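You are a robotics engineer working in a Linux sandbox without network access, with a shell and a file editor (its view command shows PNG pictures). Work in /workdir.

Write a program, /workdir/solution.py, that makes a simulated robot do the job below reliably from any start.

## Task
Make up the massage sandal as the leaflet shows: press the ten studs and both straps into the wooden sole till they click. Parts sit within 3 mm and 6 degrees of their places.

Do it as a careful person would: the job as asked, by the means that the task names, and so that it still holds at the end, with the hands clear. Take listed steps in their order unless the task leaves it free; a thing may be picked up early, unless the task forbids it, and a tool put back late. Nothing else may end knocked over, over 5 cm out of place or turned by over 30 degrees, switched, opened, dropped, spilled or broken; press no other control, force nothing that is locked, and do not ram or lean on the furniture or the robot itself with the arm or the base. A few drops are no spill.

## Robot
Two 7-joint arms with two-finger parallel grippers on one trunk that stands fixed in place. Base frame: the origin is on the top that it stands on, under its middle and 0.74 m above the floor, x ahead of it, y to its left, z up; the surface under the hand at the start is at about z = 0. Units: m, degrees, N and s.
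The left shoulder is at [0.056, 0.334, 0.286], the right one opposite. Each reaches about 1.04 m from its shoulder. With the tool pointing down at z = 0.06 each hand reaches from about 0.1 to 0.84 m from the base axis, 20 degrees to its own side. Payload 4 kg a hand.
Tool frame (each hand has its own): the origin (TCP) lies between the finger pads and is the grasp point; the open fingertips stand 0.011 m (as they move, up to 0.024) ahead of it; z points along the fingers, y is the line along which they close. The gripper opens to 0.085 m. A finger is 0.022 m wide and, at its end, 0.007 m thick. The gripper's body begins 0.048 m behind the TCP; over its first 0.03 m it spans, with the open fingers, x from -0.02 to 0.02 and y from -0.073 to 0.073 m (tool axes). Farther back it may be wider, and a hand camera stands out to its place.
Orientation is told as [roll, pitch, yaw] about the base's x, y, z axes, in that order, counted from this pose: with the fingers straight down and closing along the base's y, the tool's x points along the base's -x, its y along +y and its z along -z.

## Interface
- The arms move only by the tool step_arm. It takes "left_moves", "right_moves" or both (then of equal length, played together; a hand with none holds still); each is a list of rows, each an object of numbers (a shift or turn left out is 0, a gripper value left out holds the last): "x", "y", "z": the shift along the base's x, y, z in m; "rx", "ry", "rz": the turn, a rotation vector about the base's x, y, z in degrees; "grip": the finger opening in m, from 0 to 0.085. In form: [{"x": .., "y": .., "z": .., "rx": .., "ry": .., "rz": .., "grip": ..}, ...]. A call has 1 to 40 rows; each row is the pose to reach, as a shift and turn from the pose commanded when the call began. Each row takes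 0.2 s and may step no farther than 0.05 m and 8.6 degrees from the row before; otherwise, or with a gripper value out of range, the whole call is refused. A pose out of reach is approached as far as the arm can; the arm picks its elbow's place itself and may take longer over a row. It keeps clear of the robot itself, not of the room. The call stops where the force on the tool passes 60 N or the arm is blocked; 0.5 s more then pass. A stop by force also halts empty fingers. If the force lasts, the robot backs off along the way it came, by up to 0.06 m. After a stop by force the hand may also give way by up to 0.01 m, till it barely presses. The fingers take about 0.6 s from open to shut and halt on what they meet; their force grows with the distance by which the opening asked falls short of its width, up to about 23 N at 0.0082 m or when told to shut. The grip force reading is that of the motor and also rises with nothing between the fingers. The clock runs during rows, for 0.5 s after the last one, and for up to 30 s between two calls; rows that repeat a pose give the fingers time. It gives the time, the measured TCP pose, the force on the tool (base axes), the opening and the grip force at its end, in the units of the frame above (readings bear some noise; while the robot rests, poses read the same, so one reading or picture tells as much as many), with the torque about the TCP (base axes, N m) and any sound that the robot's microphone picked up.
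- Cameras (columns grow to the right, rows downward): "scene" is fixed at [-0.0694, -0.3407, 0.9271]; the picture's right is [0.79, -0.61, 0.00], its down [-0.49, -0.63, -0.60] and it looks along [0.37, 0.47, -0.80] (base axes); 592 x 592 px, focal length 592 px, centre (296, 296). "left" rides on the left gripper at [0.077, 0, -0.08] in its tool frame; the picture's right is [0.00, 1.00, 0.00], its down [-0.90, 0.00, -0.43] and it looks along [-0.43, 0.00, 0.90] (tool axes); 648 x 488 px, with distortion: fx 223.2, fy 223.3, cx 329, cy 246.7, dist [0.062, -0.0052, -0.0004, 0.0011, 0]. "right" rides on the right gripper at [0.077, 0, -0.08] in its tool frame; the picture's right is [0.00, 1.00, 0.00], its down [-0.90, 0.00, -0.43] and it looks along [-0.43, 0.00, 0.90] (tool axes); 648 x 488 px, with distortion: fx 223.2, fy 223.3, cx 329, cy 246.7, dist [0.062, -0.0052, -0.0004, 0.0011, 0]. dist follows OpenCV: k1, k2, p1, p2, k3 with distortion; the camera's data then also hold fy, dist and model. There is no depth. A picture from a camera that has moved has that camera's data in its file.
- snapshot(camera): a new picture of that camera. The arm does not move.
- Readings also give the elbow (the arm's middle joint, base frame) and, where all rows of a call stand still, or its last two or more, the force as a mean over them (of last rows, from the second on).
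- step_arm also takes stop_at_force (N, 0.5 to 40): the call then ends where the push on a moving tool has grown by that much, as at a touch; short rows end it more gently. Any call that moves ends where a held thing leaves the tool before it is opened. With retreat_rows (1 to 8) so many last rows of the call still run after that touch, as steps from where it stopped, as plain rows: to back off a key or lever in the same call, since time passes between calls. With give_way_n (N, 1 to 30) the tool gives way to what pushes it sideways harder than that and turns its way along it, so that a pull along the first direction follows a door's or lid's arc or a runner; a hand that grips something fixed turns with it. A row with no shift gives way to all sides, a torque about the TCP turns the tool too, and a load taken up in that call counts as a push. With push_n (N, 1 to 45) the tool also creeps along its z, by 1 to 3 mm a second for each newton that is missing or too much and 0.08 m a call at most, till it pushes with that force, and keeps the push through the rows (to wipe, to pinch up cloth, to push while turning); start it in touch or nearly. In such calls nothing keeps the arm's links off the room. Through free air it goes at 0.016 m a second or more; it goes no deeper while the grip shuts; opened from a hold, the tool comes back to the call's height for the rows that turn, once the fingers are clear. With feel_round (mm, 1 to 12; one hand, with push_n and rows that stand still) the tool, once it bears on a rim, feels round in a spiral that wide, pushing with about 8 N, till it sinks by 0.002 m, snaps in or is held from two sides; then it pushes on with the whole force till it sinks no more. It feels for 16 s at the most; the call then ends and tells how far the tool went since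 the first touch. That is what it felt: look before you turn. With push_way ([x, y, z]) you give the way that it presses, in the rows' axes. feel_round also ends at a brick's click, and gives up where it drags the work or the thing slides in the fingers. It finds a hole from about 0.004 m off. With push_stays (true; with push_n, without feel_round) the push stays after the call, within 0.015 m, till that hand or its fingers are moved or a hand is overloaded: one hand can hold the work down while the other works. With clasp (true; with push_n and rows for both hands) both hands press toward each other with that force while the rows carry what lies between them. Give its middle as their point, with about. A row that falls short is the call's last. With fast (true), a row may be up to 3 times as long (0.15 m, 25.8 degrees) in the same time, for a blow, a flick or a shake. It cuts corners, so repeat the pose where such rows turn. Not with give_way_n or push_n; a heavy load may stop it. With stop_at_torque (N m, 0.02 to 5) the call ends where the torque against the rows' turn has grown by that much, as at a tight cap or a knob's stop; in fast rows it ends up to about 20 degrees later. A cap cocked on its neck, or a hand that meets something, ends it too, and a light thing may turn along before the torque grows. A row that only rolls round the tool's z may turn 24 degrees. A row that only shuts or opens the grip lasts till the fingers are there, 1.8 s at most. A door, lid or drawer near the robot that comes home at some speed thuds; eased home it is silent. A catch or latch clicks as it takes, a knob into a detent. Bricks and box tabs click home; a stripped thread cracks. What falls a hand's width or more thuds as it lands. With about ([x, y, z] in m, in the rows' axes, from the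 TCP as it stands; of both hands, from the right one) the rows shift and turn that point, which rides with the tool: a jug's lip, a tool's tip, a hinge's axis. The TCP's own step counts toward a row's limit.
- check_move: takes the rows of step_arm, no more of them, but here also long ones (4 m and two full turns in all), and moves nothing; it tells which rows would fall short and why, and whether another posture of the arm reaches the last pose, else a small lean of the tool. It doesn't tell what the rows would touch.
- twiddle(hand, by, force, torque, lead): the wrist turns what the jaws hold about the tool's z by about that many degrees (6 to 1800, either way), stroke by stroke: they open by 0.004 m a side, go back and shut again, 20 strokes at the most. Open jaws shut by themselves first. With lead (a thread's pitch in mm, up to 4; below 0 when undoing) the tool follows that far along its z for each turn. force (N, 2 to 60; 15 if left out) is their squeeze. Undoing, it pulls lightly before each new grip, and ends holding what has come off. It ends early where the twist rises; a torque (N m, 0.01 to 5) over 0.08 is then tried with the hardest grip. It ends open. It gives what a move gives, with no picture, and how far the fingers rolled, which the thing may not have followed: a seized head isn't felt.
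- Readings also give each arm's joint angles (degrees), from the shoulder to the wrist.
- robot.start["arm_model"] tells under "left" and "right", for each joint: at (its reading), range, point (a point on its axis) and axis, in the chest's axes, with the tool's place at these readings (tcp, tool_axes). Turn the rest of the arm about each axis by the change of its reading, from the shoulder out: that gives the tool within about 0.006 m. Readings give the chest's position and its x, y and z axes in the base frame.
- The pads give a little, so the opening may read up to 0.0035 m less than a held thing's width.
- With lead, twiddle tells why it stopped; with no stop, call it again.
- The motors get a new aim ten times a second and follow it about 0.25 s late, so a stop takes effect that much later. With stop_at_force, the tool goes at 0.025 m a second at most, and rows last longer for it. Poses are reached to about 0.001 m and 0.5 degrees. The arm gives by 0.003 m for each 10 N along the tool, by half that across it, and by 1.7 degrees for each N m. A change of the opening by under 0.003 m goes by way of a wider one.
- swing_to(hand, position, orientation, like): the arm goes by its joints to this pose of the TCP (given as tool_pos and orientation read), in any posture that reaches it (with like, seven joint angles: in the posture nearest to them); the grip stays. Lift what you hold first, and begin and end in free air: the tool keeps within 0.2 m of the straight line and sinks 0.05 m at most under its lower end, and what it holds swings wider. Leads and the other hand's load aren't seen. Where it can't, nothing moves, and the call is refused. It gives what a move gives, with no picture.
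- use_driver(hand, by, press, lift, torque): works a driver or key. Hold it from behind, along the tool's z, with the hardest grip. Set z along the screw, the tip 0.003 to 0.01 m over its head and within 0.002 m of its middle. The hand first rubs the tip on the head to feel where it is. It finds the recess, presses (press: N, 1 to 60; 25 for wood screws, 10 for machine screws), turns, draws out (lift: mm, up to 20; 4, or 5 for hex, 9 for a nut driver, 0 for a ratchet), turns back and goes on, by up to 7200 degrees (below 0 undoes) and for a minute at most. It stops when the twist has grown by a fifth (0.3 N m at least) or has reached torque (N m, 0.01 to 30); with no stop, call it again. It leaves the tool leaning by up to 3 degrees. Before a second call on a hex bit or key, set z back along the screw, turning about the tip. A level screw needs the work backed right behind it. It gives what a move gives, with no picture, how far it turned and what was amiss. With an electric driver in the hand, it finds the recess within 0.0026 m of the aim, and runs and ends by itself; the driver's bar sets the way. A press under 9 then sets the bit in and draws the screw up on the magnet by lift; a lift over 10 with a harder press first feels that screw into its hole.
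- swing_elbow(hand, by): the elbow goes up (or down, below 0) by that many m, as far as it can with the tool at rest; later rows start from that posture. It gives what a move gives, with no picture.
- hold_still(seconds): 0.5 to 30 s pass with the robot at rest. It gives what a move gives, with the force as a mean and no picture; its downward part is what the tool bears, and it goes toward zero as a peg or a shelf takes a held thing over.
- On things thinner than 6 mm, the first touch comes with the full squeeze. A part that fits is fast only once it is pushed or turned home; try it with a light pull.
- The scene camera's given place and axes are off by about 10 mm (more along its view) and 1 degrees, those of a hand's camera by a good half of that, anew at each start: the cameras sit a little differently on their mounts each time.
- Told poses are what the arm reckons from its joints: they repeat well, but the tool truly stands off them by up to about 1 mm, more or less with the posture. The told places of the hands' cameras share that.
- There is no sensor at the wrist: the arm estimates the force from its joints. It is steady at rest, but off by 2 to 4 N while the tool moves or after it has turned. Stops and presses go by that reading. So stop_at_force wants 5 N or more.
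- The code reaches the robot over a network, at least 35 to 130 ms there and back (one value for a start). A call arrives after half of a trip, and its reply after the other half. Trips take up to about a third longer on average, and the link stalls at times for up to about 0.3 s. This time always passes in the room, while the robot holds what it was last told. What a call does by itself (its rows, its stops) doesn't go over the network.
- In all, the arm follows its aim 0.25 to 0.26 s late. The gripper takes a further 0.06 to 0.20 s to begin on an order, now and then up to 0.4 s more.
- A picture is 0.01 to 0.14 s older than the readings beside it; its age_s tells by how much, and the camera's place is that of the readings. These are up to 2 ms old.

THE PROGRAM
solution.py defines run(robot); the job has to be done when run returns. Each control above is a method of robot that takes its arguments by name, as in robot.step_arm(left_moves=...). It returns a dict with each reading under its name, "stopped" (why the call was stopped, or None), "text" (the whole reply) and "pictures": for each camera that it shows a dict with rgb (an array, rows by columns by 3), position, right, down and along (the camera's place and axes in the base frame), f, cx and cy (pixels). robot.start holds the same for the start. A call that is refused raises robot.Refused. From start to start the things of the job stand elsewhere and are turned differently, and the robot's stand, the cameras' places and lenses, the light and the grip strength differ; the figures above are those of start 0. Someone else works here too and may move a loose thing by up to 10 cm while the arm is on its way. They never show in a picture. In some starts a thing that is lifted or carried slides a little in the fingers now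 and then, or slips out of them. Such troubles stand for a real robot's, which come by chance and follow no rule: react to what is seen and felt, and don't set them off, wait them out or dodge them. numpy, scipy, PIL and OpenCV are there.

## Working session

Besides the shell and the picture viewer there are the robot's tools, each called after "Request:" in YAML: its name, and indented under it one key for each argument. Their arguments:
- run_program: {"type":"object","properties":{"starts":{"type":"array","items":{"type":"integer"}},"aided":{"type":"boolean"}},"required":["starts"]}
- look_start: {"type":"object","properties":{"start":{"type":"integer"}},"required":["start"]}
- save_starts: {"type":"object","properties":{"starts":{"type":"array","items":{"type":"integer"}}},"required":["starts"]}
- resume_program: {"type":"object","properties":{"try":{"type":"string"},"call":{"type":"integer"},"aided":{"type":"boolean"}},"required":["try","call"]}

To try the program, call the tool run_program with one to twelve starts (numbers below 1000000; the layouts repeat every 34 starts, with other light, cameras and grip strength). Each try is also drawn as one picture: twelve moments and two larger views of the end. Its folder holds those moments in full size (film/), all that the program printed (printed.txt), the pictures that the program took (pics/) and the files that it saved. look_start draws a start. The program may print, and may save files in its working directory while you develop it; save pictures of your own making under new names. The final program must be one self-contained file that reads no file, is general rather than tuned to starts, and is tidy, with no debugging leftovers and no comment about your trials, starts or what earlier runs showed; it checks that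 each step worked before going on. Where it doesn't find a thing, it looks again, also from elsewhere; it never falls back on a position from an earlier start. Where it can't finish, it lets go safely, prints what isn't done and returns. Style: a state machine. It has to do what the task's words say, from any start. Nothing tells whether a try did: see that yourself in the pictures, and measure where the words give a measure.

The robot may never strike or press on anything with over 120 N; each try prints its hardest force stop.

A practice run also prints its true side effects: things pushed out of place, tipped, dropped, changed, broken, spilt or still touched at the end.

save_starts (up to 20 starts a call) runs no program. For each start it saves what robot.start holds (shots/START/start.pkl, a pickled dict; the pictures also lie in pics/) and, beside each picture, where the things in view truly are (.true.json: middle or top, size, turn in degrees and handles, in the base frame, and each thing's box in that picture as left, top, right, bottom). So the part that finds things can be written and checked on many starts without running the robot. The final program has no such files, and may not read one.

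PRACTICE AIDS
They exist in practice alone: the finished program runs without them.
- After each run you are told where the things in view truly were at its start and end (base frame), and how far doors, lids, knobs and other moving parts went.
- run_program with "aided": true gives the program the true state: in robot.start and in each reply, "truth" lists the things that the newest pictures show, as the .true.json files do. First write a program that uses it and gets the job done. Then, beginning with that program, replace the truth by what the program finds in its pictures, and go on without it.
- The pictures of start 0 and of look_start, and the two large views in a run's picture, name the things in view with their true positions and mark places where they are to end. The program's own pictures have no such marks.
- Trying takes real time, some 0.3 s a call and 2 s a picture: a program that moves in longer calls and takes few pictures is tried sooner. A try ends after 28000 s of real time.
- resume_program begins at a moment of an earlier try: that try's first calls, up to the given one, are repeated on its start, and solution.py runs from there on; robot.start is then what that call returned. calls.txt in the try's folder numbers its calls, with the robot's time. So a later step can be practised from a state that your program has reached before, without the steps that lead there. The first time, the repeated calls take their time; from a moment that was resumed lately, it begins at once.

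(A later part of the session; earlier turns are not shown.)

View /workdir/v/a.png

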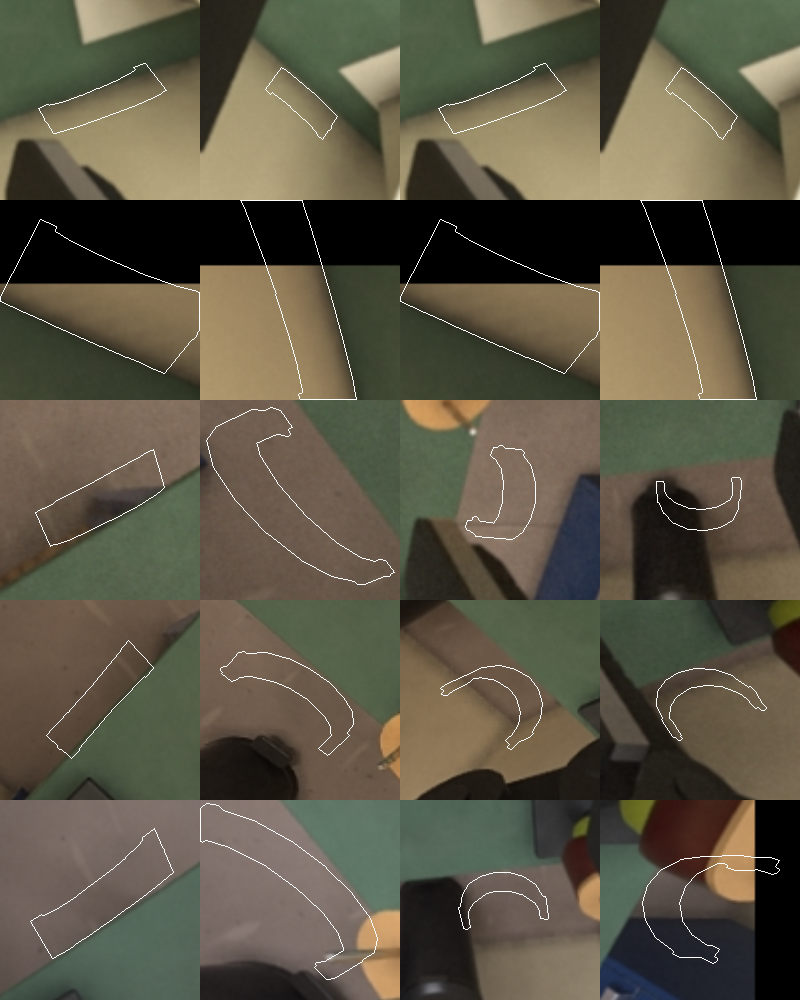

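```bash
cd /workdir && wc -l src/* && cat src/a_head* src/b_geom* src/c_shapes*
```

```text
   33 src/a_head.py
  145 src/b_geom.py
  138 src/c_shapes.py
  265 src/d_arm.py
  199 src/e_view.py
  300 src/f_find.py
  240 src/g_plan.py
  414 src/h_job.py
 1734 total
"""Makes up the massage sandal: ten studs and two straps are pressed into the wooden sole."""
import re
import time
from collections import Counter, namedtuple
from contextlib import suppress
from enum import Enum, auto
from functools import cached_property, lru_cache
from heapq import heappop, heappush
from itertools import chain, islice, product

import cv2
import numpy as np
from scipy import ndimage
from scipy.optimize import least_squares
from scipy.sparse.csgraph import dijkstra
from scipy.spatial import cKDTree
from scipy.spatial.transform import Rotation

MM = 0.001
UP = np.array([0.0, 0.0, 1.0])
FINGERS_DOWN = np.diag([-1.0, 1.0, -1.0])

SOLE_TOP = 28 * MM
LEAFLET_STEPS = [
    ("red", [(-106.3, -1.7)]), ("red", [(37.5, -21.5)]), ("red", [(37.3, 20.2)]),
    ("blue", [(-72.5, 15.6)]), ("blue", [(-72.2, -18.3)]), ("blue", [(68.3, 1.5)]), ("blue", [(101.3, -13.3)]),
    ("yellow", [(-40.4, -5.2)]), ("yellow", [(-0.5, -5.0)]), ("yellow", [(106.1, 20.7)]),
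    ("black", [(68.6, -41.4), (68.1, 44.2)]), ("brown", [(-0.3, -40.8), (-0.7, 31.1)]),
]
HOLES = np.array([hole for _, holes in LEAFLET_STEPS for hole in holes]) * MM
HOLE_KINDS = np.array([kind for kind, holes in LEAFLET_STEPS for _ in holes])
HOLE_STEPS = np.array([step for step, (_, holes) in enumerate(LEAFLET_STEPS) for _ in holes])
PART_COUNTS = Counter(kind for kind, _ in LEAFLET_STEPS)


# ------------------------------------------------------------------------------------ geometry

def turn_x(degrees):
    c, s = np.cos(np.radians(degrees)), np.sin(np.radians(degrees))
    return np.array([[1.0, 0, 0], [0, c, -s], [0, s, c]])


def turn_y(degrees):
    c, s = np.cos(np.radians(degrees)), np.sin(np.radians(degrees))
    return np.array([[c, 0, s], [0, 1.0, 0], [-s, 0, c]])


def turn_z(degrees):
    c, s = np.cos(np.radians(degrees)), np.sin(np.radians(degrees))
    return np.array([[c, -s, 0], [s, c, 0], [0, 0, 1.0]])


def wrap(degrees):
    return (degrees + 180) % 360 - 180


def heading(vector):
    return np.degrees(np.arctan2(vector[1], vector[0]))


def length(vectors):
    return np.sqrt(np.sum(np.square(vectors), axis=-1))


def angle_between(a, b):
    return np.degrees(np.arccos(np.clip(a @ b / length(a) / length(b), -1, 1)))


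def facing(direction):
    """A turn that takes the z axis to the direction."""
    return turn_z(heading(direction)) @ turn_y(angle_between(direction, UP))


def at_height(points, z):
    points = np.reshape(points, (-1, 2))
    return np.c_[points, np.full(len(points), z)]


def grid(*axes):
    return np.stack(np.meshgrid(*axes, indexing="ij"), -1).reshape(-1, len(axes)).astype(float)


def ramp(values, zero, one):
    return np.clip((values - zero) / (one - zero), 0, 1)


class Pose:
    """A frame: its origin p and its axes, the columns of R."""

    def __init__(self, p=(0, 0, 0), R=np.eye(3)):
        self.p, self.R = np.array(p, float), np.array(R, float)

    def __matmul__(self, other):
        return Pose(self.p + self.R @ other.p, self.R @ other.R)

    def inverse(self):
        return Pose(-self.R.T @ self.p, self.R.T)

    def apply(self, points):
        return np.asarray(points) @ self.R.T + self.p

    def local(self, points):
        return (np.asarray(points) - self.p) @ self.R

    def shifted(self, shift):
        return Pose(self.p + shift, self.R)

    def turned(self, degrees, about):
        """The pose after a turn, given as a rotation vector, about a point."""
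        turn = Rotation.from_rotvec(degrees, degrees=True).as_matrix()
        return Pose(about + turn @ (self.p - about), turn @ self.R)

    def turn_to(self, other):
        """The rotation vector, in degrees about the base axes, that leads to the other pose."""
        return Rotation.from_matrix(other.R @ self.R.T).as_rotvec(degrees=True)

    def line_to(self, other, step=45 * MM, turn=8.0):
        """Evenly spaced poses on the straight way to the other pose."""
        shift, rotation = other.p - self.p, self.turn_to(other)
        count = int(max(1, np.ceil(length(shift) / step), np.ceil(length(rotation) / turn)))
        return [self.turned(rotation * t, self.p).shifted(shift * t) for t in np.arange(1, count + 1) / count]


def flat_pose(x, y, yaw, z=0.0):
    return Pose((x, y, z), turn_z(yaw))


def pointing_down(position, yaw):
    return Pose(position, turn_z(yaw) @ FINGERS_DOWN)


class Solid:
    """A box whose edges along z may be rounded, as far as to make it a cylinder."""

    def __init__(self, pose, size, radius=0.0):
        self.pose, self.half, self.radius = pose, np.array(size, float) / 2, radius
        self.corners = pose.apply(grid([-1, 1], [-1, 1], [-1, 1]) * self.half)

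    def placed(self, pose):
        return Solid(pose @ self.pose, 2 * self.half, self.radius)

    def grown(self, margin):
        return Solid(self.pose, 2 * (self.half + margin), self.radius)

    def distance(self, points):
        x, y, z = (np.abs(self.pose.local(points)) - self.half + [self.radius, self.radius, 0]).T
        side = np.hypot(np.maximum(x, 0), np.maximum(y, 0)) + np.minimum(np.maximum(x, y), 0) - self.radius
        return np.hypot(np.maximum(side, 0), np.maximum(z, 0)) + np.minimum(np.maximum(side, z), 0)

    def blocks(self, eye, points):
        """Whether the lines of sight from the eye to the points pass through the box."""
        start = self.pose.local(eye)
        rays = self.pose.local(points) - start + 1e-12
        a, b = (-self.half - start) / rays, (self.half - start) / rays
        enter, leave = np.minimum(a, b).max(1), np.maximum(a, b).min(1)
        return (enter < leave) & (enter < 1) & (leave > 0)

    def surface(self, step):
        unit = grid(*(np.linspace(-1, 1, int(np.ceil(2 * half / step)) + 1) for half in self.half))
        points = unit[np.abs(unit).max(1) == 1] * self.half
        core = np.clip(points[:, :2], self.radius - self.half[:2], self.half[:2] - self.radius)
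        outward = points[:, :2] - core
        points[:, :2] = core + outward * np.minimum(1, self.radius / (length(outward) + 1e-12))[:, None]
        return self.pose.apply(points)


def block(xs, ys, zs, radius=0):
    """A solid from its limits along the three axes, in millimetres."""
    limits = np.array([xs, ys, zs]) * MM
    return Solid(Pose(limits.mean(1)), np.ptp(limits, axis=1), radius * MM)


def column(radius, zs):
    return block((-radius, radius), (-radius, radius), zs, radius)


def placed(solids, pose):
    return [solid.placed(pose) for solid in solids]


# ------------------------------------------------------------------------------------ shapes

PEG_LENGTH = 10 * MM
BOARD_TOP = 18 * MM
BOARD = block((-95, 95), (-90, 90), (0, 18), 8)
SOLE_SOLIDS = [block((-138, 20), (-42, 37), (0, 28), 39), block((-63, 111), (-50, 39), (0, 28), 44),
               block((-2, 127), (-45, 52), (0, 28), 48), block((50, 138), (-33, 49), (0, 28), 41)]
LEAFLET_FOOT = block((-210, 210), (-97, 97), (0, 4))
LEAFLET_FACE = Solid(Pose((0, -20 * MM, 133 * MM), turn_x(60)), np.array([420, 303, 4]) * MM)
LEAFLET_SOLIDS = [LEAFLET_FACE.grown(5 * MM), LEAFLET_FOOT, block((-210, 210), (-15, 97), (0, 130))]
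SHOULDER_SOLIDS = [column(48, (0, 200)), column(80, (200, 340)), block((-65, 0), (-38, 38), (0, 100))]
MAST_SOLIDS = [column(53, (0, 80)), block((-90, 82), (-30, 40), (75, 105)), block((-200, 30), (-30, 35), (100, 900))]
UNSEEN_THINGS = [block((200, 800), (-500, 700), (0, 270)), block((660, 960), (-1200, 1400), (0, 1200))]
UNSEEN_PARTS = block((0, 800), (-500, 800), (0, 80))


def tip_reach(gap):
    """How far the fingertips stand ahead of the tool's origin at this opening."""
    return np.interp(gap / MM, [0, 26, 45, 65, 85], [24, 23.5, 22, 18, 11]) * MM


@lru_cache(maxsize=None)
def hand_shape(gap_mm):
    """The solids of the fingers, and points on the whole hand with the room that each is to be given."""
    inner, tip = gap_mm / 2, tip_reach(gap_mm * MM) / MM
    pads, links = [], []
    for side in (-1, 1):
        pads.append(block((-11, 11), (side * inner, side * (inner + 7.5)), (tip - 38, tip)))
        pads.append(block((-9, 9), (side * (inner + 7.5), side * (inner + 13.5)), (tip - 38, tip - 6)))
        links.append(block((-14, 14), (side * inner, side * (inner + 31)), (tip - 55, tip - 38)))
    knuckle, widest = min(inner + 42, 74), 66 + inner / 5
    links += [block((-20, 20), (-knuckle, knuckle), (-50, tip - 55)), block((-20, 20), (-widest, widest), (-100, -50))]
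    rest = [column(40, (-150, -100)), block((-55, -28), (-20, 20), (-120, -83)),
            block((38, 102), (-17, 17), (-122, -80)), block((35, 83), (-48, 48), (-172, -137))]
    fine = np.vstack([solid.surface(7.6 * MM) for solid in pads])
    coarse = np.vstack([solid.surface(14 * MM) for solid in links] + [solid.surface(18 * MM) for solid in rest])
    return pads + links, np.vstack([fine, coarse]), np.r_[np.zeros(len(fine)), np.full(len(coarse), 3 * MM)]


# A part's frame has its origin between the ends of its pegs and its z along them, toward the head or arch.
# "hulls" are the convex pieces of what is seen of it, "rests" the turns in which it can stay on a flat top.
Shape = namedtuple("Shape", "is_stud width height span hulls solids rests")


def ring_points(profile, x=0.0):
    return np.array([turn_z(a) @ [radius, 0, z] + [x, 0, 0] for radius, z in profile for a in range(0, 360, 30)]) * MM


def stud_shape(radius, shoulder, height, tilts):
    dome = [(radius * np.cos(a), shoulder + (height - shoulder) * np.sin(a)) for a in np.radians([0, 30, 55, 80])]
    hulls = [ring_points([(radius, 10)] + dome), ring_points([(2.8, 0), (3.75, 1.5), (3.75, 10)])]
    solids = [column(radius, (10, height)), column(3.75, (0, 10))]
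    return Shape(True, 2 * radius * MM, height * MM, 0.0, hulls, solids, [turn_y(tilt) for tilt in tilts])


def strap_shape(width, height, span):
    arch = [np.array([span / 2 * np.cos(a), 0, 16 + (height - 18) * np.sin(a)]) * MM for a in np.linspace(0, np.pi, 9)]
    solids = [Solid(Pose((a + b) / 2, turn_y(-heading((b - a)[::2]))), (length(b - a) + MM / 2, width * MM, 4 * MM))
              for a, b in zip(arch, arch[1:])]
    feet = (-span / 2, span / 2)
    solids += [block((x - 4.2, x + 4.2), (-width / 2, width / 2), (10, 15.5)) for x in feet]
    hulls = [solid.corners for solid in solids] + [ring_points([(2.5, 0), (2.75, 10)], x) for x in feet]
    solids += [block((x - 2.75, x + 2.75), (-2.75, 2.75), (0, 10), 2.75) for x in feet]
    return Shape(False, width * MM, height * MM, span * MM, hulls, solids, [np.eye(3), turn_x(90), turn_x(180)])


SHAPES = {
    "red": stud_shape(10, 19.5, 24, (0, 55, 90, 180)),
    "blue": stud_shape(8, 20, 25, (0, 90, 180)),
    "yellow": stud_shape(7, 19, 27.5, (0, 90, 180)),
    "black": strap_shape(26, 55, 85.6),
    "brown": strap_shape(36, 70.5, 72),
}


class Part:
    """A stud or a strap at a pose."""

    def __init__(self, kind, pose):
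        self.kind, self.pose, self.shape = kind, pose, SHAPES[kind]
        self.middle = pose.apply([0, 0, self.shape.height / 2])
        self.tilt = angle_between(pose.R[:, 2], UP)

    @classmethod
    def resting(cls, kind, spot, turn, floor=0.0):
        """The part so turned, with its middle over the spot and its lowest point at the floor's height."""
        free = cls(kind, Pose(R=turn))
        return cls(kind, Pose(np.r_[spot[:2] - free.middle[:2], floor - free.floor], turn))

    @property
    def outline(self):
        return self.pose.apply(np.vstack(self.shape.hulls))

    @property
    def floor(self):
        return self.outline[:, 2].min()

    @property
    def solids(self):
        return placed(self.shape.solids, self.pose)


def seat_of(step, sole):
    """The pose of a step's part once it is pressed home."""
    holes = np.array(LEAFLET_STEPS[step][1]) * MM
    return sole @ flat_pose(*holes.mean(0), heading(holes[-1] - holes[0]), SOLE_TOP - PEG_LENGTH)


class Obstacles:
    """Solids on the bench, which answer how near a cloud of balls comes to each of them."""
    HORIZON = 45 * MM

    def __init__(self, solids):
        self.solids = solids
        self.lows = np.array([solid.corners.min(0) for solid in solids]) - self.HORIZON
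        self.highs = np.array([solid.corners.max(0) for solid in solids]) + self.HORIZON

    def gaps(self, points, radii):
        """The least distance to what lies wholly below the balls, and to what rises beside them."""
        lows, highs = points - radii[:, None], points + radii[:, None]
        lowest = lows[:, 2].min()
        gaps = np.array([lowest, np.inf])
        for i in np.flatnonzero(np.all((lows.min(0) < self.highs) & (highs.max(0) > self.lows), axis=1)):
            near, beside = lows[:, 2] < self.highs[i, 2], int(self.highs[i, 2] - self.HORIZON > lowest)
            gaps[beside] = min(gaps[beside], (self.solids[i].distance(points[near]) - radii[near]).min())
        return gaps

    def distance(self, points):
        return np.min([solid.distance(points) for solid in self.solids], axis=0)

    def hide(self, eye, points):
        hidden = np.zeros(len(points), bool)
        low, high = np.minimum(eye, points.min(0)), np.maximum(eye, points.max(0))
        for i in np.flatnonzero(np.all((low < self.highs) & (high > self.lows), axis=1)):
            hidden |= self.solids[i].blocks(eye, points)
        return hidden
```

```bash
cd /workdir && cat src/e_view* src/f_find*
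```

```text
# ------------------------------------------------------------------------------------ pictures

MAT_COLOUR = np.array([80, 105, 85], np.float32)
STUD_KINDS = [kind for kind, shape in SHAPES.items() if shape.is_stud]


def colour_shares(rgb):
    """For each colour of the job, how far each pixel has it (0 to 1). The green mat sets the white balance."""
    image = cv2.GaussianBlur(rgb.astype(np.float32), (0, 0), 0.7)
    sample = cv2.blur(image, (5, 5))[::3, ::3].reshape(-1, 3)
    green = (sample[:, 1] > 1.08 * sample[:, 0]) & (sample[:, 1] > 1.02 * sample[:, 2]) & (sample[:, 1] > 50)
    if green.any():
        image *= MAT_COLOUR / np.median(sample[green], axis=0)
    logs = np.log((image + 8) / (MAT_COLOUR[1] + 8))
    red, blue, light = logs[..., 0] - logs[..., 1], logs[..., 2] - logs[..., 1], logs.max(2)
    purple, cool = blue + red, blue - red
    cast = 0.18 * ramp(light, -0.5, -0.9)  # the warm tint that dark faces may take on from wood near them
    wood = ramp(red, -0.08, 0.02) * ramp(cool, -0.22, -0.34) * ramp(purple, -0.1, -0.17) * ramp(light, -0.7, -0.4)
    return {
        "red": ramp(red, 0.3, 0.55) * ramp(purple, 0.05, 0.25),
        "blue": ramp(cool, 0.25, 0.55),
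        "yellow": ramp(blue, -0.55, -0.8) * ramp(purple, -0.4, -0.55) * ramp(red, 0.34, 0.26),
        "black": (ramp(red, -0.19, -0.11) * ramp(red - cast, 0.15, 0.08) * ramp(cool + 2 * cast, -0.45, -0.3)
                  * ramp(purple - 0.14 * light, -0.25, -0.17) * ramp(light, 0.15, -0.05)),
        "brown": (ramp(red, -0.02, 0.12) * ramp(red, 0.65, 0.45)
                  * ramp(purple - 0.06 * light, -0.21, -0.12) * ramp(light, 0.45, 0.25)),
        "mat": ramp(red, -0.11, -0.19) * ramp(cool, 0.4, 0.25),
        "wood": wood,
        "lit wood": wood * ramp(light, 0, 0.25),
        "white": ramp(np.abs(red), 0.17, 0.12) * ramp(np.abs(blue), 0.26, 0.19) * ramp(light, 0.1, 0.3),
    }


class View:
    """A picture from a hand's camera."""

    def __init__(self, picture, arm):
        axes = Rotation.from_matrix(np.transpose([picture["right"], picture["down"], picture["along"]])).as_matrix()
        self.arm, self.told_camera, self.rgb = arm, Pose(picture["position"], axes), np.asarray(picture["rgb"])
        self.focal = np.array([picture["f"], picture.get("fy", picture["f"])])
        self.centre = np.array([picture["cx"], picture["cy"]])
        self.distortion = np.array(picture.get("dist", np.zeros(5)), float)
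        self.fingers = placed(hand_shape(round(arm.gap / MM))[0], arm.pose)
        self.percents = {colour: np.rint(100 * share).astype(np.uint8) for colour, share in colour_shares(self.rgb).items()}
        self.mask = self.masked_for = None

    def share(self, colour):
        return self.percents[colour] / np.float32(100)

    @property
    def camera(self):
        return self.told_camera @ self.arm.camera_mount

    def distort(self, slopes):
        k1, k2, p1, p2, k3 = self.distortion
        x, y = slopes.T
        square = np.minimum(x * x + y * y, 5)
        scale = 1 + square * (k1 + square * (k2 + square * k3)) + 2 * (p1 * y + p2 * x)
        return np.stack([x * scale + p2 * square, y * scale + p1 * square], -1)

    def project(self, points):
        local = self.camera.local(np.reshape(points, (-1, 3)))
        return self.distort(np.clip(local[:, :2] / np.maximum(local[:, 2:], MM), -9, 9)) * self.focal + self.centre

    def rays(self, pixels):
        seen = slopes = (np.reshape(pixels, (-1, 2)) - self.centre) / self.focal
        for _ in range(8):
            slopes = slopes + seen - self.distort(slopes)
        rays = np.c_[slopes, np.ones(len(slopes))] @ self.camera.R.T
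        return rays / length(rays)[:, None]

    def on_level(self, pixels, z):
        """The points at height z that these pixels show."""
        eye, rays = self.camera.p, self.rays(pixels)
        return eye + rays * ((z - eye[2]) / np.minimum(rays[:, 2], -1e-3))[:, None]

    def unmasked(self):
        """A coarse copy of the picture that is true where no finger is in the way, and false along its rim."""
        if self.masked_for is not self.arm.camera_mount:
            self.masked_for, eye = self.arm.camera_mount, self.camera.p
            rows, columns = (np.arange(0, size, 4) + 1.5 for size in self.rgb.shape[:2])
            far = eye + self.rays(grid(rows, columns)[:, ::-1])
            blocked = np.any([solid.grown(2 * MM).blocks(eye, far) for solid in self.fingers], axis=0)
            self.mask = np.pad(~blocked.reshape(len(rows), -1)[1:-1, 1:-1], 1)
        return self.mask

    def cells(self, points):
        """The rows and the columns at which the points lie, or the nearest ones on the picture's rim."""
        return np.clip(np.rint(self.project(points))[:, ::-1], 0, np.subtract(self.rgb.shape[:2], 1)).astype(int).T

    def shows(self, points, obstacles=None):
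        """Which points lie in the picture, hidden neither by the fingers nor by the obstacles."""
        points = np.reshape(points, (-1, 3))
        shown = self.unmasked()[tuple(self.cells(points) // 4)]
        if obstacles and shown.any():
            shown[shown] = ~obstacles.hide(self.camera.p, points[shown])
        return shown

    def hole_pixels(self):
        """The middles of small dark spots with wood all round them."""
        red = cv2.GaussianBlur(self.rgb[..., 0].astype(np.float32), (0, 0), 0.7)
        depth = 1 - red / np.maximum(cv2.morphologyEx(red, cv2.MORPH_CLOSE, np.ones((25, 25))), 1)
        found = []
        for window, blob in blobs(depth > 0.33, 3, 500):
            core = ndimage.binary_dilation(blob)
            rim = ndimage.binary_dilation(core, iterations=2) & ~core
            wood, blue, yellow = (self.percents[colour][window] for colour in ("wood", "blue", "yellow"))
            if wood[rim].mean() > 70 and blue[blob].mean() < 10 and yellow[rim].mean() < 10:
                found.append(blob_middle(window, core * ramp(depth[window], 0.2, 0.5)))
        return found

    def stud_pixels(self, kind):
        """The middles of the patches in a stud's colour that are about as large as its head would be on the sole."""
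        found = []
        for window, blob in blobs(self.percents[kind] > 50, 8, 5000):
            blob = ndimage.binary_fill_holes(blob)
            pixel = blob_middle(window, blob)
            head = Pose(self.on_level(pixel, SOLE_TOP)[0] - UP * PEG_LENGTH).apply(SHAPES[kind].hulls[0])
            if 0.5 < blob.sum() / (cv2.contourArea(cv2.convexHull(self.project(head).astype(np.float32))) + 1) < 1.5:
                found.append(pixel)
        return found


def blobs(mask, least, most):
    """The connected patches of a mask, each as a window with a border and the patch within it."""
    count, labels, stats, _ = cv2.connectedComponentsWithStats(mask.astype(np.uint8))
    for label in range(1, count):
        left, top, width, height, area = stats[label]
        if least <= area <= most:
            window = np.s_[max(top - 4, 0):top + height + 4, max(left - 4, 0):left + width + 4]
            yield window, labels[window] == label


def blob_middle(window, weights):
    return np.array(ndimage.center_of_mass(weights))[::-1] + [window[1].start, window[0].start]


# ------------------------------------------------------------------------------------ finding the sole

Sighting = namedtuple("Sighting", "view sole holes pixels points filled")


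def sight_sole(view, expected=None):
    """Finds the sole by its pattern of holes, for which studs in their places stand in. None if it isn't seen."""
    marks = [("hole", pixel, SOLE_TOP) for pixel in view.hole_pixels()]
    for kind in STUD_KINDS:
        marks += [(kind, pixel, SOLE_TOP + 0.45 * (SHAPES[kind].height - PEG_LENGTH)) for pixel in view.stud_pixels(kind)]
    if len(marks) < 5:
        return None
    kinds, pixels, heights = map(np.array, zip(*marks))
    places = view.on_level(pixels, heights)[:, :2]
    fits = (kinds[:, None] == "hole") | (kinds[:, None] == HOLE_KINDS)

    # With points as complex numbers, each pair of marks taken for a pair of holes gives a turn and a shift.
    seen, pattern = places @ [1, 1j], HOLES @ [1, 1j]
    seen_spans, spans = seen[:, None] - seen, pattern[:, None] - pattern
    alike = np.abs(np.abs(np.triu(seen_spans))[:, :, None, None] - np.abs(spans)) < 0.1 * np.abs(spans)
    a, b, i, j = np.nonzero(alike & (np.abs(spans) > 0.06) & fits[:, None, :, None] & fits[None, :, None, :])
    if not len(a):
        return None
    turns = seen_spans[a, b] / spans[i, j]
    guesses = turns[:, None] * (pattern - pattern[i, None]) + seen[a, None]
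    misses, nearest = cKDTree(places).query(np.stack([guesses.real, guesses.imag], -1))
    votes = fits[nearest, np.arange(len(HOLES))] * ramp(misses, 4 * MM, 1.5 * MM)
    scores = (votes * np.where(kinds == "hole", 1, 1.4)[nearest]).sum(1)
    if expected:
        known = expected.apply(at_height(HOLES, 0))[:, :2] @ [1, 1j]
        scores += 3 * (np.abs(guesses - known).max(1) < 8 * MM)
    best = scores.argmax()
    if scores[best] < 7.5:
        return None

    holes = np.flatnonzero(votes[best] > 0)
    used = nearest[best, holes]
    filled = kinds[used] != "hole"
    weights = np.where(filled, 0.5, 1) * (0.15 / length(np.c_[places[used], heights[used]] - view.camera.p))
    points = np.c_[HOLES[holes], heights[used]]
    origin = seen[a[best]] - turns[best] * pattern[i[best]]
    fit = least_squares(lambda x: ((flat_pose(*x).apply(points)[:, :2] - places[used]) * weights[:, None]).ravel() / MM,
                        [origin.real, origin.imag, np.angle(turns[best], deg=True)],
                        x_scale=[MM, MM, 1], loss="soft_l1", f_scale=0.2)
    return Sighting(view, flat_pose(*fit.x), holes, pixels[used], points, filled)


def calibrate_camera(arm, sightings):
    """Fits how the camera sits on the hand to sightings of the sole, and tells whether they all agree with that."""
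    def misses(x):
        arm.camera_mount = Pose(x[:3] * MM, Rotation.from_rotvec(x[3:6], degrees=True).as_matrix())
        sole = sightings[-1].sole @ flat_pose(x[6] * MM, x[7] * MM, x[8])
        return [seen.view.project(sole.apply(seen.points)) - seen.pixels for seen in sightings]

    fit = least_squares(lambda x: np.r_[np.vstack(misses(x)).ravel(), x[:3] / 20, x[3:6] / 2],
                        np.zeros(9), loss="soft_l1", f_scale=0.5)
    agreed = all(np.median(length(miss)) < 0.9 for miss in misses(fit.x))
    if not agreed:
        arm.camera_mount = Pose()
    return agreed


# ------------------------------------------------------------------------------------ finding the large things

CELL = 4 * MM
BENCH_XS, BENCH_YS = np.arange(0, 0.8, CELL), np.arange(-0.56, 0.84, CELL)
BENCH, BENCH_SHAPE = grid(BENCH_XS, BENCH_YS), (len(BENCH_XS), len(BENCH_YS))
PLATE_HEIGHT, SHOE_HEIGHT, LEAFLET_HEIGHT = 15 * MM, 162 * MM, 270 * MM


def tally(views, colours, points, counts=View.shows):
    """For each point: in how many of the views it has each of the colours, and in how many it is seen at all."""
    sums, count = np.zeros((len(colours), len(points))), np.zeros(len(points))
    for view in views:
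        (rows, columns), shown = view.cells(points), counts(view, points)
        sums += [view.share(colour)[rows, columns] * shown for colour in colours]
        count += shown
    return sums, count


def bench_map(views, colour, z, obstacles):
    """The tally for one colour over the whole bench at one height."""
    sums, count = tally(views, [colour], at_height(BENCH, z), lambda view, points: view.shows(points, obstacles))
    return sums.reshape(BENCH_SHAPE), count.reshape(BENCH_SHAPE)


def look_up(chart, points):
    """A bench map's values under the points."""
    return ndimage.map_coordinates(chart, ((points[:, :2] - BENCH[0]) / CELL).T, order=1, output=float)


def bench_rectangles(mask):
    """Rectangles round the broad patches of a bench map, each as middle, size and yaw."""
    disc = cv2.getStructuringElement(cv2.MORPH_ELLIPSE, (13, 13))
    labels, count = ndimage.label(cv2.morphologyEx(mask.astype(np.uint8), cv2.MORPH_OPEN, disc))
    return [cv2.minAreaRect(BENCH[labels.ravel() == label + 1].astype(np.float32)) for label in range(count)]


def fit_outline(chart, corners, guess):
    """Slides and turns an outline (counter-clockwise corners) till a bench map's patch ends at it.

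    Gives the contrast across the outline and its pose."""
    probes = list(product(zip(corners, corners[1:]), np.linspace(0.08, 0.92, 12), (-1.5, -0.5, 0.5, 1.5)))
    edges = np.array([a + along * (b - a) for (a, b), along, _ in probes])
    inward = np.array([inset * (b - a)[::-1] * [-1, 1] / length(b - a) for (a, b), _, inset in probes])
    signs, pose = np.sign([inset for _, _, inset in probes]), guess
    for step in np.geomspace(20, 0.6, 16) * MM:
        points = at_height(edges + inward * max(step, 3 * MM), 0)
        steps = grid(*[[0, -1, 1]] * 3) * [step, step, np.degrees(step / length(corners).max())]
        tries = [pose @ flat_pose(*change) for change in steps]
        contrasts = [2 * (look_up(chart, trial.apply(points)) * signs).mean() for trial in tries]
        pose = tries[np.argmax(contrasts)]
    return max(contrasts), pose


def find_boards(views, obstacles):
    wood, count = bench_map(views, "lit wood", BOARD_TOP, obstacles)
    share, boards = wood / (count + 0.1), []
    corners = np.array([(-1, -1), (1, -1), (1, 1), (-1, 1), (-1, -1)]) * BOARD.half[:2]
    for middle, size, yaw in bench_rectangles(ndimage.binary_closing(share > 0.55, iterations=2)):
        contrast, pose = max((fit_outline(share, corners, flat_pose(*middle, yaw + turn)) for turn in (0, 90)),
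                             key=lambda fit: fit[0])
        if contrast > 0.5 and min(size) > 1.2 * BOARD.half[1]:
            boards.append(BOARD.placed(pose))
    return boards


def beyond_mat(mat):
    """The wall behind the mat, and room for the low things that are kept on the bench to its left."""
    far, left = BENCH[mat.ravel()].max(0) / MM + 5
    return [block((far, far + 300), (-1200, 1400), (0, 1200)), block((-100, far), (left, 1400), (0, 45)),
            block((-100, far), (left + 150, 1400), (0, 120))]


def find_leaflet(views, covered):
    """The leaflet's solids, if a white face of its width rises from the near edge of a covered patch."""
    half_width, half_depth = LEAFLET_FOOT.half[:2] - [0, 5 * MM]
    corners = np.array([(-1, 0), (-1, -1), (1, -1), (1, 0)]) * [half_width, half_depth]
    face = LEAFLET_FACE.pose.apply(grid(np.linspace(-0.9, 0.9, 12), np.linspace(-0.95, 0, 8), [1]) * LEAFLET_FACE.half)
    for (middle, size, yaw), quarter in product(bench_rectangles(covered), range(4)):
        across, deep = np.roll(size, quarter)
        guess = flat_pose(*middle, yaw + 90 * quarter) @ Pose((0, half_depth - deep / 2, 0))
        if across > 1.5 * half_width and guess.R[:, 1] @ guess.p > 0:
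            contrast, pose = fit_outline(covered.astype(float), corners, guess)
            white, count = tally(views, ["white"], pose.apply(face))
            if contrast > 0.4 and white.sum() > 0.3 * count.sum():
                return placed(LEAFLET_SOLIDS, pose)
    return []


def find_clutter(covered, height):
    """Whatever else covers much of the mat is given the room of a shoe on its stand: a plate with a tall body on it."""
    solids = []
    for middle, size, yaw in bench_rectangles(covered):
        body = np.array(size) - 24 * MM * (np.array(size) == min(size))
        solids += [Solid(flat_pose(*middle, yaw, PLATE_HEIGHT / 2), (*np.add(size, 10 * MM), PLATE_HEIGHT)),
                   Solid(flat_pose(*middle, yaw, height / 2), (*body, height), min(body.min() / 2, 50 * MM))]
    return solids


# ------------------------------------------------------------------------------------ finding the parts

SHIFTING, SLIDING, LEVEL, FREE = [0, 1], [0, 1, 5], [0, 1, 2, 5], [0, 1, 2, 3, 4, 5]  # shifts along and turns about x, y, z
FLOORS = np.array([0, BOARD_TOP - PEG_LENGTH, BOARD_TOP, SOLE_TOP])


class Patch:
    """What a view shows of one colour round a point, redrawn square to the line of sight."""
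    SIZE, FINE = 64, 4

    def __init__(self, view, kind, point, scene, others):
        eye = view.camera.p
        self.frame, self.range = Pose(eye, facing(point - eye)), length(point - eye)
        self.cell = (0.9 if SHAPES[kind].is_stud else 2.4) * MM
        steps = (np.arange(self.SIZE) - (self.SIZE - 1) / 2) * self.cell
        points = self.frame.apply(at_height(grid(steps, steps)[:, ::-1], self.range))
        self.usable = scene.in_plain_sight(view, points, others).reshape(self.SIZE, -1).astype(np.float32)
        seen = ndimage.map_coordinates(view.share(kind), view.project(points).T[::-1], order=1)
        self.seen = seen.reshape(self.SIZE, -1) * self.usable

    def draw(self, part):
        """The part's silhouette, as far as it would be seen."""
        canvas, pose = np.zeros((self.SIZE * self.FINE,) * 2, np.float32), self.frame.inverse() @ part.pose
        for hull in part.shape.hulls:
            points = pose.apply(hull)
            pixels = (points[:, :2] / points[:, 2:] * self.range / self.cell + self.SIZE / 2) * self.FINE - 0.5
            cv2.fillConvexPoly(canvas, cv2.convexHull(np.rint(pixels * 16).astype(np.int32)), 1.0, shift=4)
        return cv2.resize(cv2.erode(canvas, None), (self.SIZE,) * 2, interpolation=cv2.INTER_AREA) * self.usable

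    def misses(self, part, blur=1.0):
        return cv2.GaussianBlur(self.draw(part) - self.seen, (0, 0), blur).ravel()

    def offset(self, part):
        """The shift across the line of sight that lays the part best on what is seen."""
        reach = self.SIZE // 5
        overlap = cv2.matchTemplate(np.pad(self.seen - 0.5 * self.usable, reach), self.draw(part), cv2.TM_CCORR)
        return (np.array(cv2.minMaxLoc(overlap)[3]) - reach) * self.cell

    def overlap(self, part):
        """The area that the part shares with what is seen, and the area of both together close round it."""
        drawn = self.draw(part)
        near = self.seen * cv2.dilate(drawn, np.ones((9, 9)))
        return np.array([np.minimum(drawn, near).sum(), np.maximum(drawn, near).sum()])


def likeness(part, patches):
    shared, together = sum(patch.overlap(part) for patch in patches)
    return shared / (together + 10)


def mismatch(part, patches):
    return sum(np.square(patch.misses(part)).sum() for patch in patches)


def refine_part(part, patches, freedoms, blurs=(3, 2, 2, 1, 1, 1)):
    """Moves the part in the given freedoms till its silhouettes fit."""
    units = np.diag([patches[0].cell / 2] * 3 + [4 if part.shape.is_stud else 2] * 3)[freedoms]

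    def moved(change):
        return Part(part.kind, part.pose.turned(change[3:], part.middle).shifted(change[:3]))

    def misses(change):
        trial = moved(change)
        return np.concatenate([patch.misses(trial, blur) for patch in patches])

    for blur in blurs:
        slopes = np.array([misses(unit) - misses(-unit) for unit in units], float) / 2
        normal = slopes @ slopes.T
        damping = (0.002 * normal.trace() + 1e-6) * np.eye(len(units))
        part = moved(np.clip(np.linalg.solve(normal + damping, -slopes @ misses(np.zeros(6))), -5, 5) @ units)
    return part


def fit_part(kind, point, patches):
    """The part near the point, in whichever way of resting fits the patches best."""
    def doubt(part):
        return mismatch(part, patches) * (1 + ramp(-part.floor, 2 * MM, 6 * MM))

    shape, across = SHAPES[kind], np.vstack([patch.frame.R.T[:2] for patch in patches])
    finalists = []
    for rest in shape.rests:
        guesses = []
        for yaw in [0] if shape.is_stud and abs(rest[2, 2]) > 0.9 else range(0, 360, 20):
            turn = turn_z(yaw) @ rest
            part = Part(kind, Pose(point - turn[:, 2] * shape.height / 2, turn))
            shift = np.linalg.lstsq(across, np.concatenate([patch.offset(part) for patch in patches]), rcond=0.1)[0]
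            guesses.append(Part(kind, part.pose.shifted(shift)))
        finalists += [refine_part(part, patches, LEVEL) for part in sorted(guesses, key=doubt)[:2]]
    resting = min(finalists, key=lambda part: doubt(part) * (1 if part.tilt < 1 else 1.15))
    leaning = refine_part(resting, patches, FREE)
    if doubt(leaning) < 0.6 * doubt(resting):
        return Part(kind, Pose(leaning.pose.p, facing(leaning.pose.R[:, 2]))) if shape.is_stud else leaning
    rise = min(FLOORS - resting.floor, key=abs)
    if rise > -2.5 * MM and (rise < 2.5 * MM or resting.floor < 0):
        return refine_part(Part(kind, resting.pose.shifted(UP * rise)), patches, SLIDING, (1, 1))
    return resting


class Scene:
    """What is known to stand and lie on the bench."""

    def __init__(self, arms):
        self.arms, self.sole, self.loose, self.fitted = arms, None, [], set()
        self.fixed = MAST_SOLIDS + [s for arm in arms for s in placed(SHOULDER_SOLIDS, Pose(arm.shoulder * [1, 1, 0]))]
        self.tall, self.boards = self.fixed + UNSEEN_THINGS, []
        self.bare = self.mat = self.covered = np.zeros(BENCH_SHAPE, bool)

    def map_mat(self, views):
        """Adds to what is known of the mat's outline, and gives the cells within it that were not seen bare."""
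        green, count = bench_map(views, "mat", 0, self.obstacles())
        self.bare = self.bare | ndimage.binary_opening(green > 0.7, iterations=5)
        if not self.bare.any():
            raise Setback("the mat is not in sight")
        cells = self.bare.astype(np.uint8)
        self.mat = ndimage.binary_erosion(cv2.fillConvexPoly(cells, cv2.convexHull(cv2.findNonZero(cells)), 1), iterations=2)
        return self.mat & (green < 0.5) & ((count > 1) | self.covered)

    def map_large_things(self, views):
        latest = next(filter(None, (sight_sole(view, self.sole) for view in reversed(views))), None)
        if latest is None:
            raise Setback("the sole is not in sight")
        self.sole, self.tall, self.boards = latest.sole, list(self.fixed), []
        self.boards = find_boards(views, self.obstacles())
        self.covered = self.map_mat(views)
        leaflet = find_leaflet(views, self.covered)
        self.tall += leaflet
        unexplained = self.map_mat(views) & (self.obstacles().distance(at_height(BENCH, 0)).reshape(BENCH_SHAPE) > 0)
        self.tall += find_clutter(unexplained, SHOE_HEIGHT if leaflet else LEAFLET_HEIGHT) + beyond_mat(self.mat)

    def obstacles(self, parts=(), arm=None):
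        """The large things and the given parts; for an arm, the other one in its parking place as well."""
        solids = self.tall + self.boards + [s for part in parts for s in part.solids]
        solids += placed(SOLE_SOLIDS, self.sole) if self.sole else []
        return Obstacles(solids + [s for other in self.arms if arm and other is not arm for s in other.parked_solids])

    def seated(self, step):
        return Part(LEAFLET_STEPS[step][0], seat_of(step, self.sole))

    def step_of(self, part):
        """The step in whose holes the part stands, or None."""
        for step in range(len(LEAFLET_STEPS)):
            seat = self.seated(step)
            if seat.kind == part.kind and length((seat.middle - part.middle) * [1, 1, 0.6]) < 6 * MM:
                return step
        return None

    def parts(self, but=None):
        return [part for part in self.loose if part is not but] + [self.seated(step) for step in self.fitted]

    def in_plain_sight(self, view, points, parts=()):
        """Which points the view shows against the mat or wood, where nothing else has a part's colour."""
        eye = view.camera.p
        behind = eye + (points - eye) * (eye[2] / np.maximum(eye[2] - points[:, 2], MM))[:, None]
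        return (view.shows(points, self.obstacles(parts)) & (look_up(self.mat, behind) > 0.5)
                & ~Obstacles([solid.grown(4 * MM) for solid in self.tall]).hide(eye, behind))

    def patches(self, views, kind, point, parts=()):
        patches = [Patch(view, kind, point, self, parts) for view in views]
        return [patch for patch in patches if patch.usable.mean() > 0.2]

    def likely_spots(self, views):
        """For each kind, the points above the mat at which most views show its colour, best first."""
        levels = np.arange(8, 82, 8) * MM
        votes = np.zeros((len(SHAPES), len(levels), len(BENCH)), np.float32)
        for level, z in enumerate(levels):
            points = at_height(BENCH, z)
            cells = np.flatnonzero(tally(views, list(SHAPES), points)[0].max(0) > 1)
            if len(cells):
                sums, count = tally(views, list(SHAPES), points[cells], self.in_plain_sight)
                votes[:, level, cells] = ramp(sums / (count + 1), 0.35, 0.75) * (sums > 1)
        spots = {}
        for (kind, shape), kind_votes in zip(SHAPES.items(), votes):
            heap = ndimage.gaussian_filter(kind_votes.sum(0).reshape(BENCH_SHAPE), 1.2 if shape.is_stud else 8)
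            peaks = np.flatnonzero((heap == ndimage.maximum_filter(heap, 5)) & (heap > 0.04))
            spots[kind] = []
            for peak in peaks[np.argsort(-heap.flat[peaks])][:PART_COUNTS[kind] + 2]:
                weights = kind_votes * (length(BENCH - BENCH[peak]) < (14 if shape.is_stud else 65) * MM)
                spots[kind].append(np.r_[weights.sum(0) @ BENCH, weights.sum(1) @ levels] / (weights.sum() + 1e-9))
        return spots

    def candidates(self, views):
        """The part that fits best at each likely spot, with its likeness to what the nearest views show."""
        for kind, spots in self.likely_spots(views).items():
            for spot in spots:
                near = sorted((view for view in views if view.shows(spot, Obstacles(self.tall))[0]),
                              key=lambda view: length(view.camera.p - spot))
                patches = self.patches(near[:4], kind, spot)
                if len(patches) > 1:
                    part = fit_part(kind, spot, patches)
                    yield likeness(part, patches), part

    def find_parts(self, views):
        """The best candidates of each kind; of two studs or two straps in one place, only the better one."""
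        parts = []
        for score, part in sorted(self.candidates(views), key=lambda pair: -pair[0]):
            taken = any(length(part.middle - other.middle) < 0.45 * part.shape.height
                        for other in parts if other.shape.is_stud == part.shape.is_stud)
            if score > 0.4 and not taken and sum(other.kind == part.kind for other in parts) < PART_COUNTS[part.kind]:
                parts.append(part)
        return parts
```

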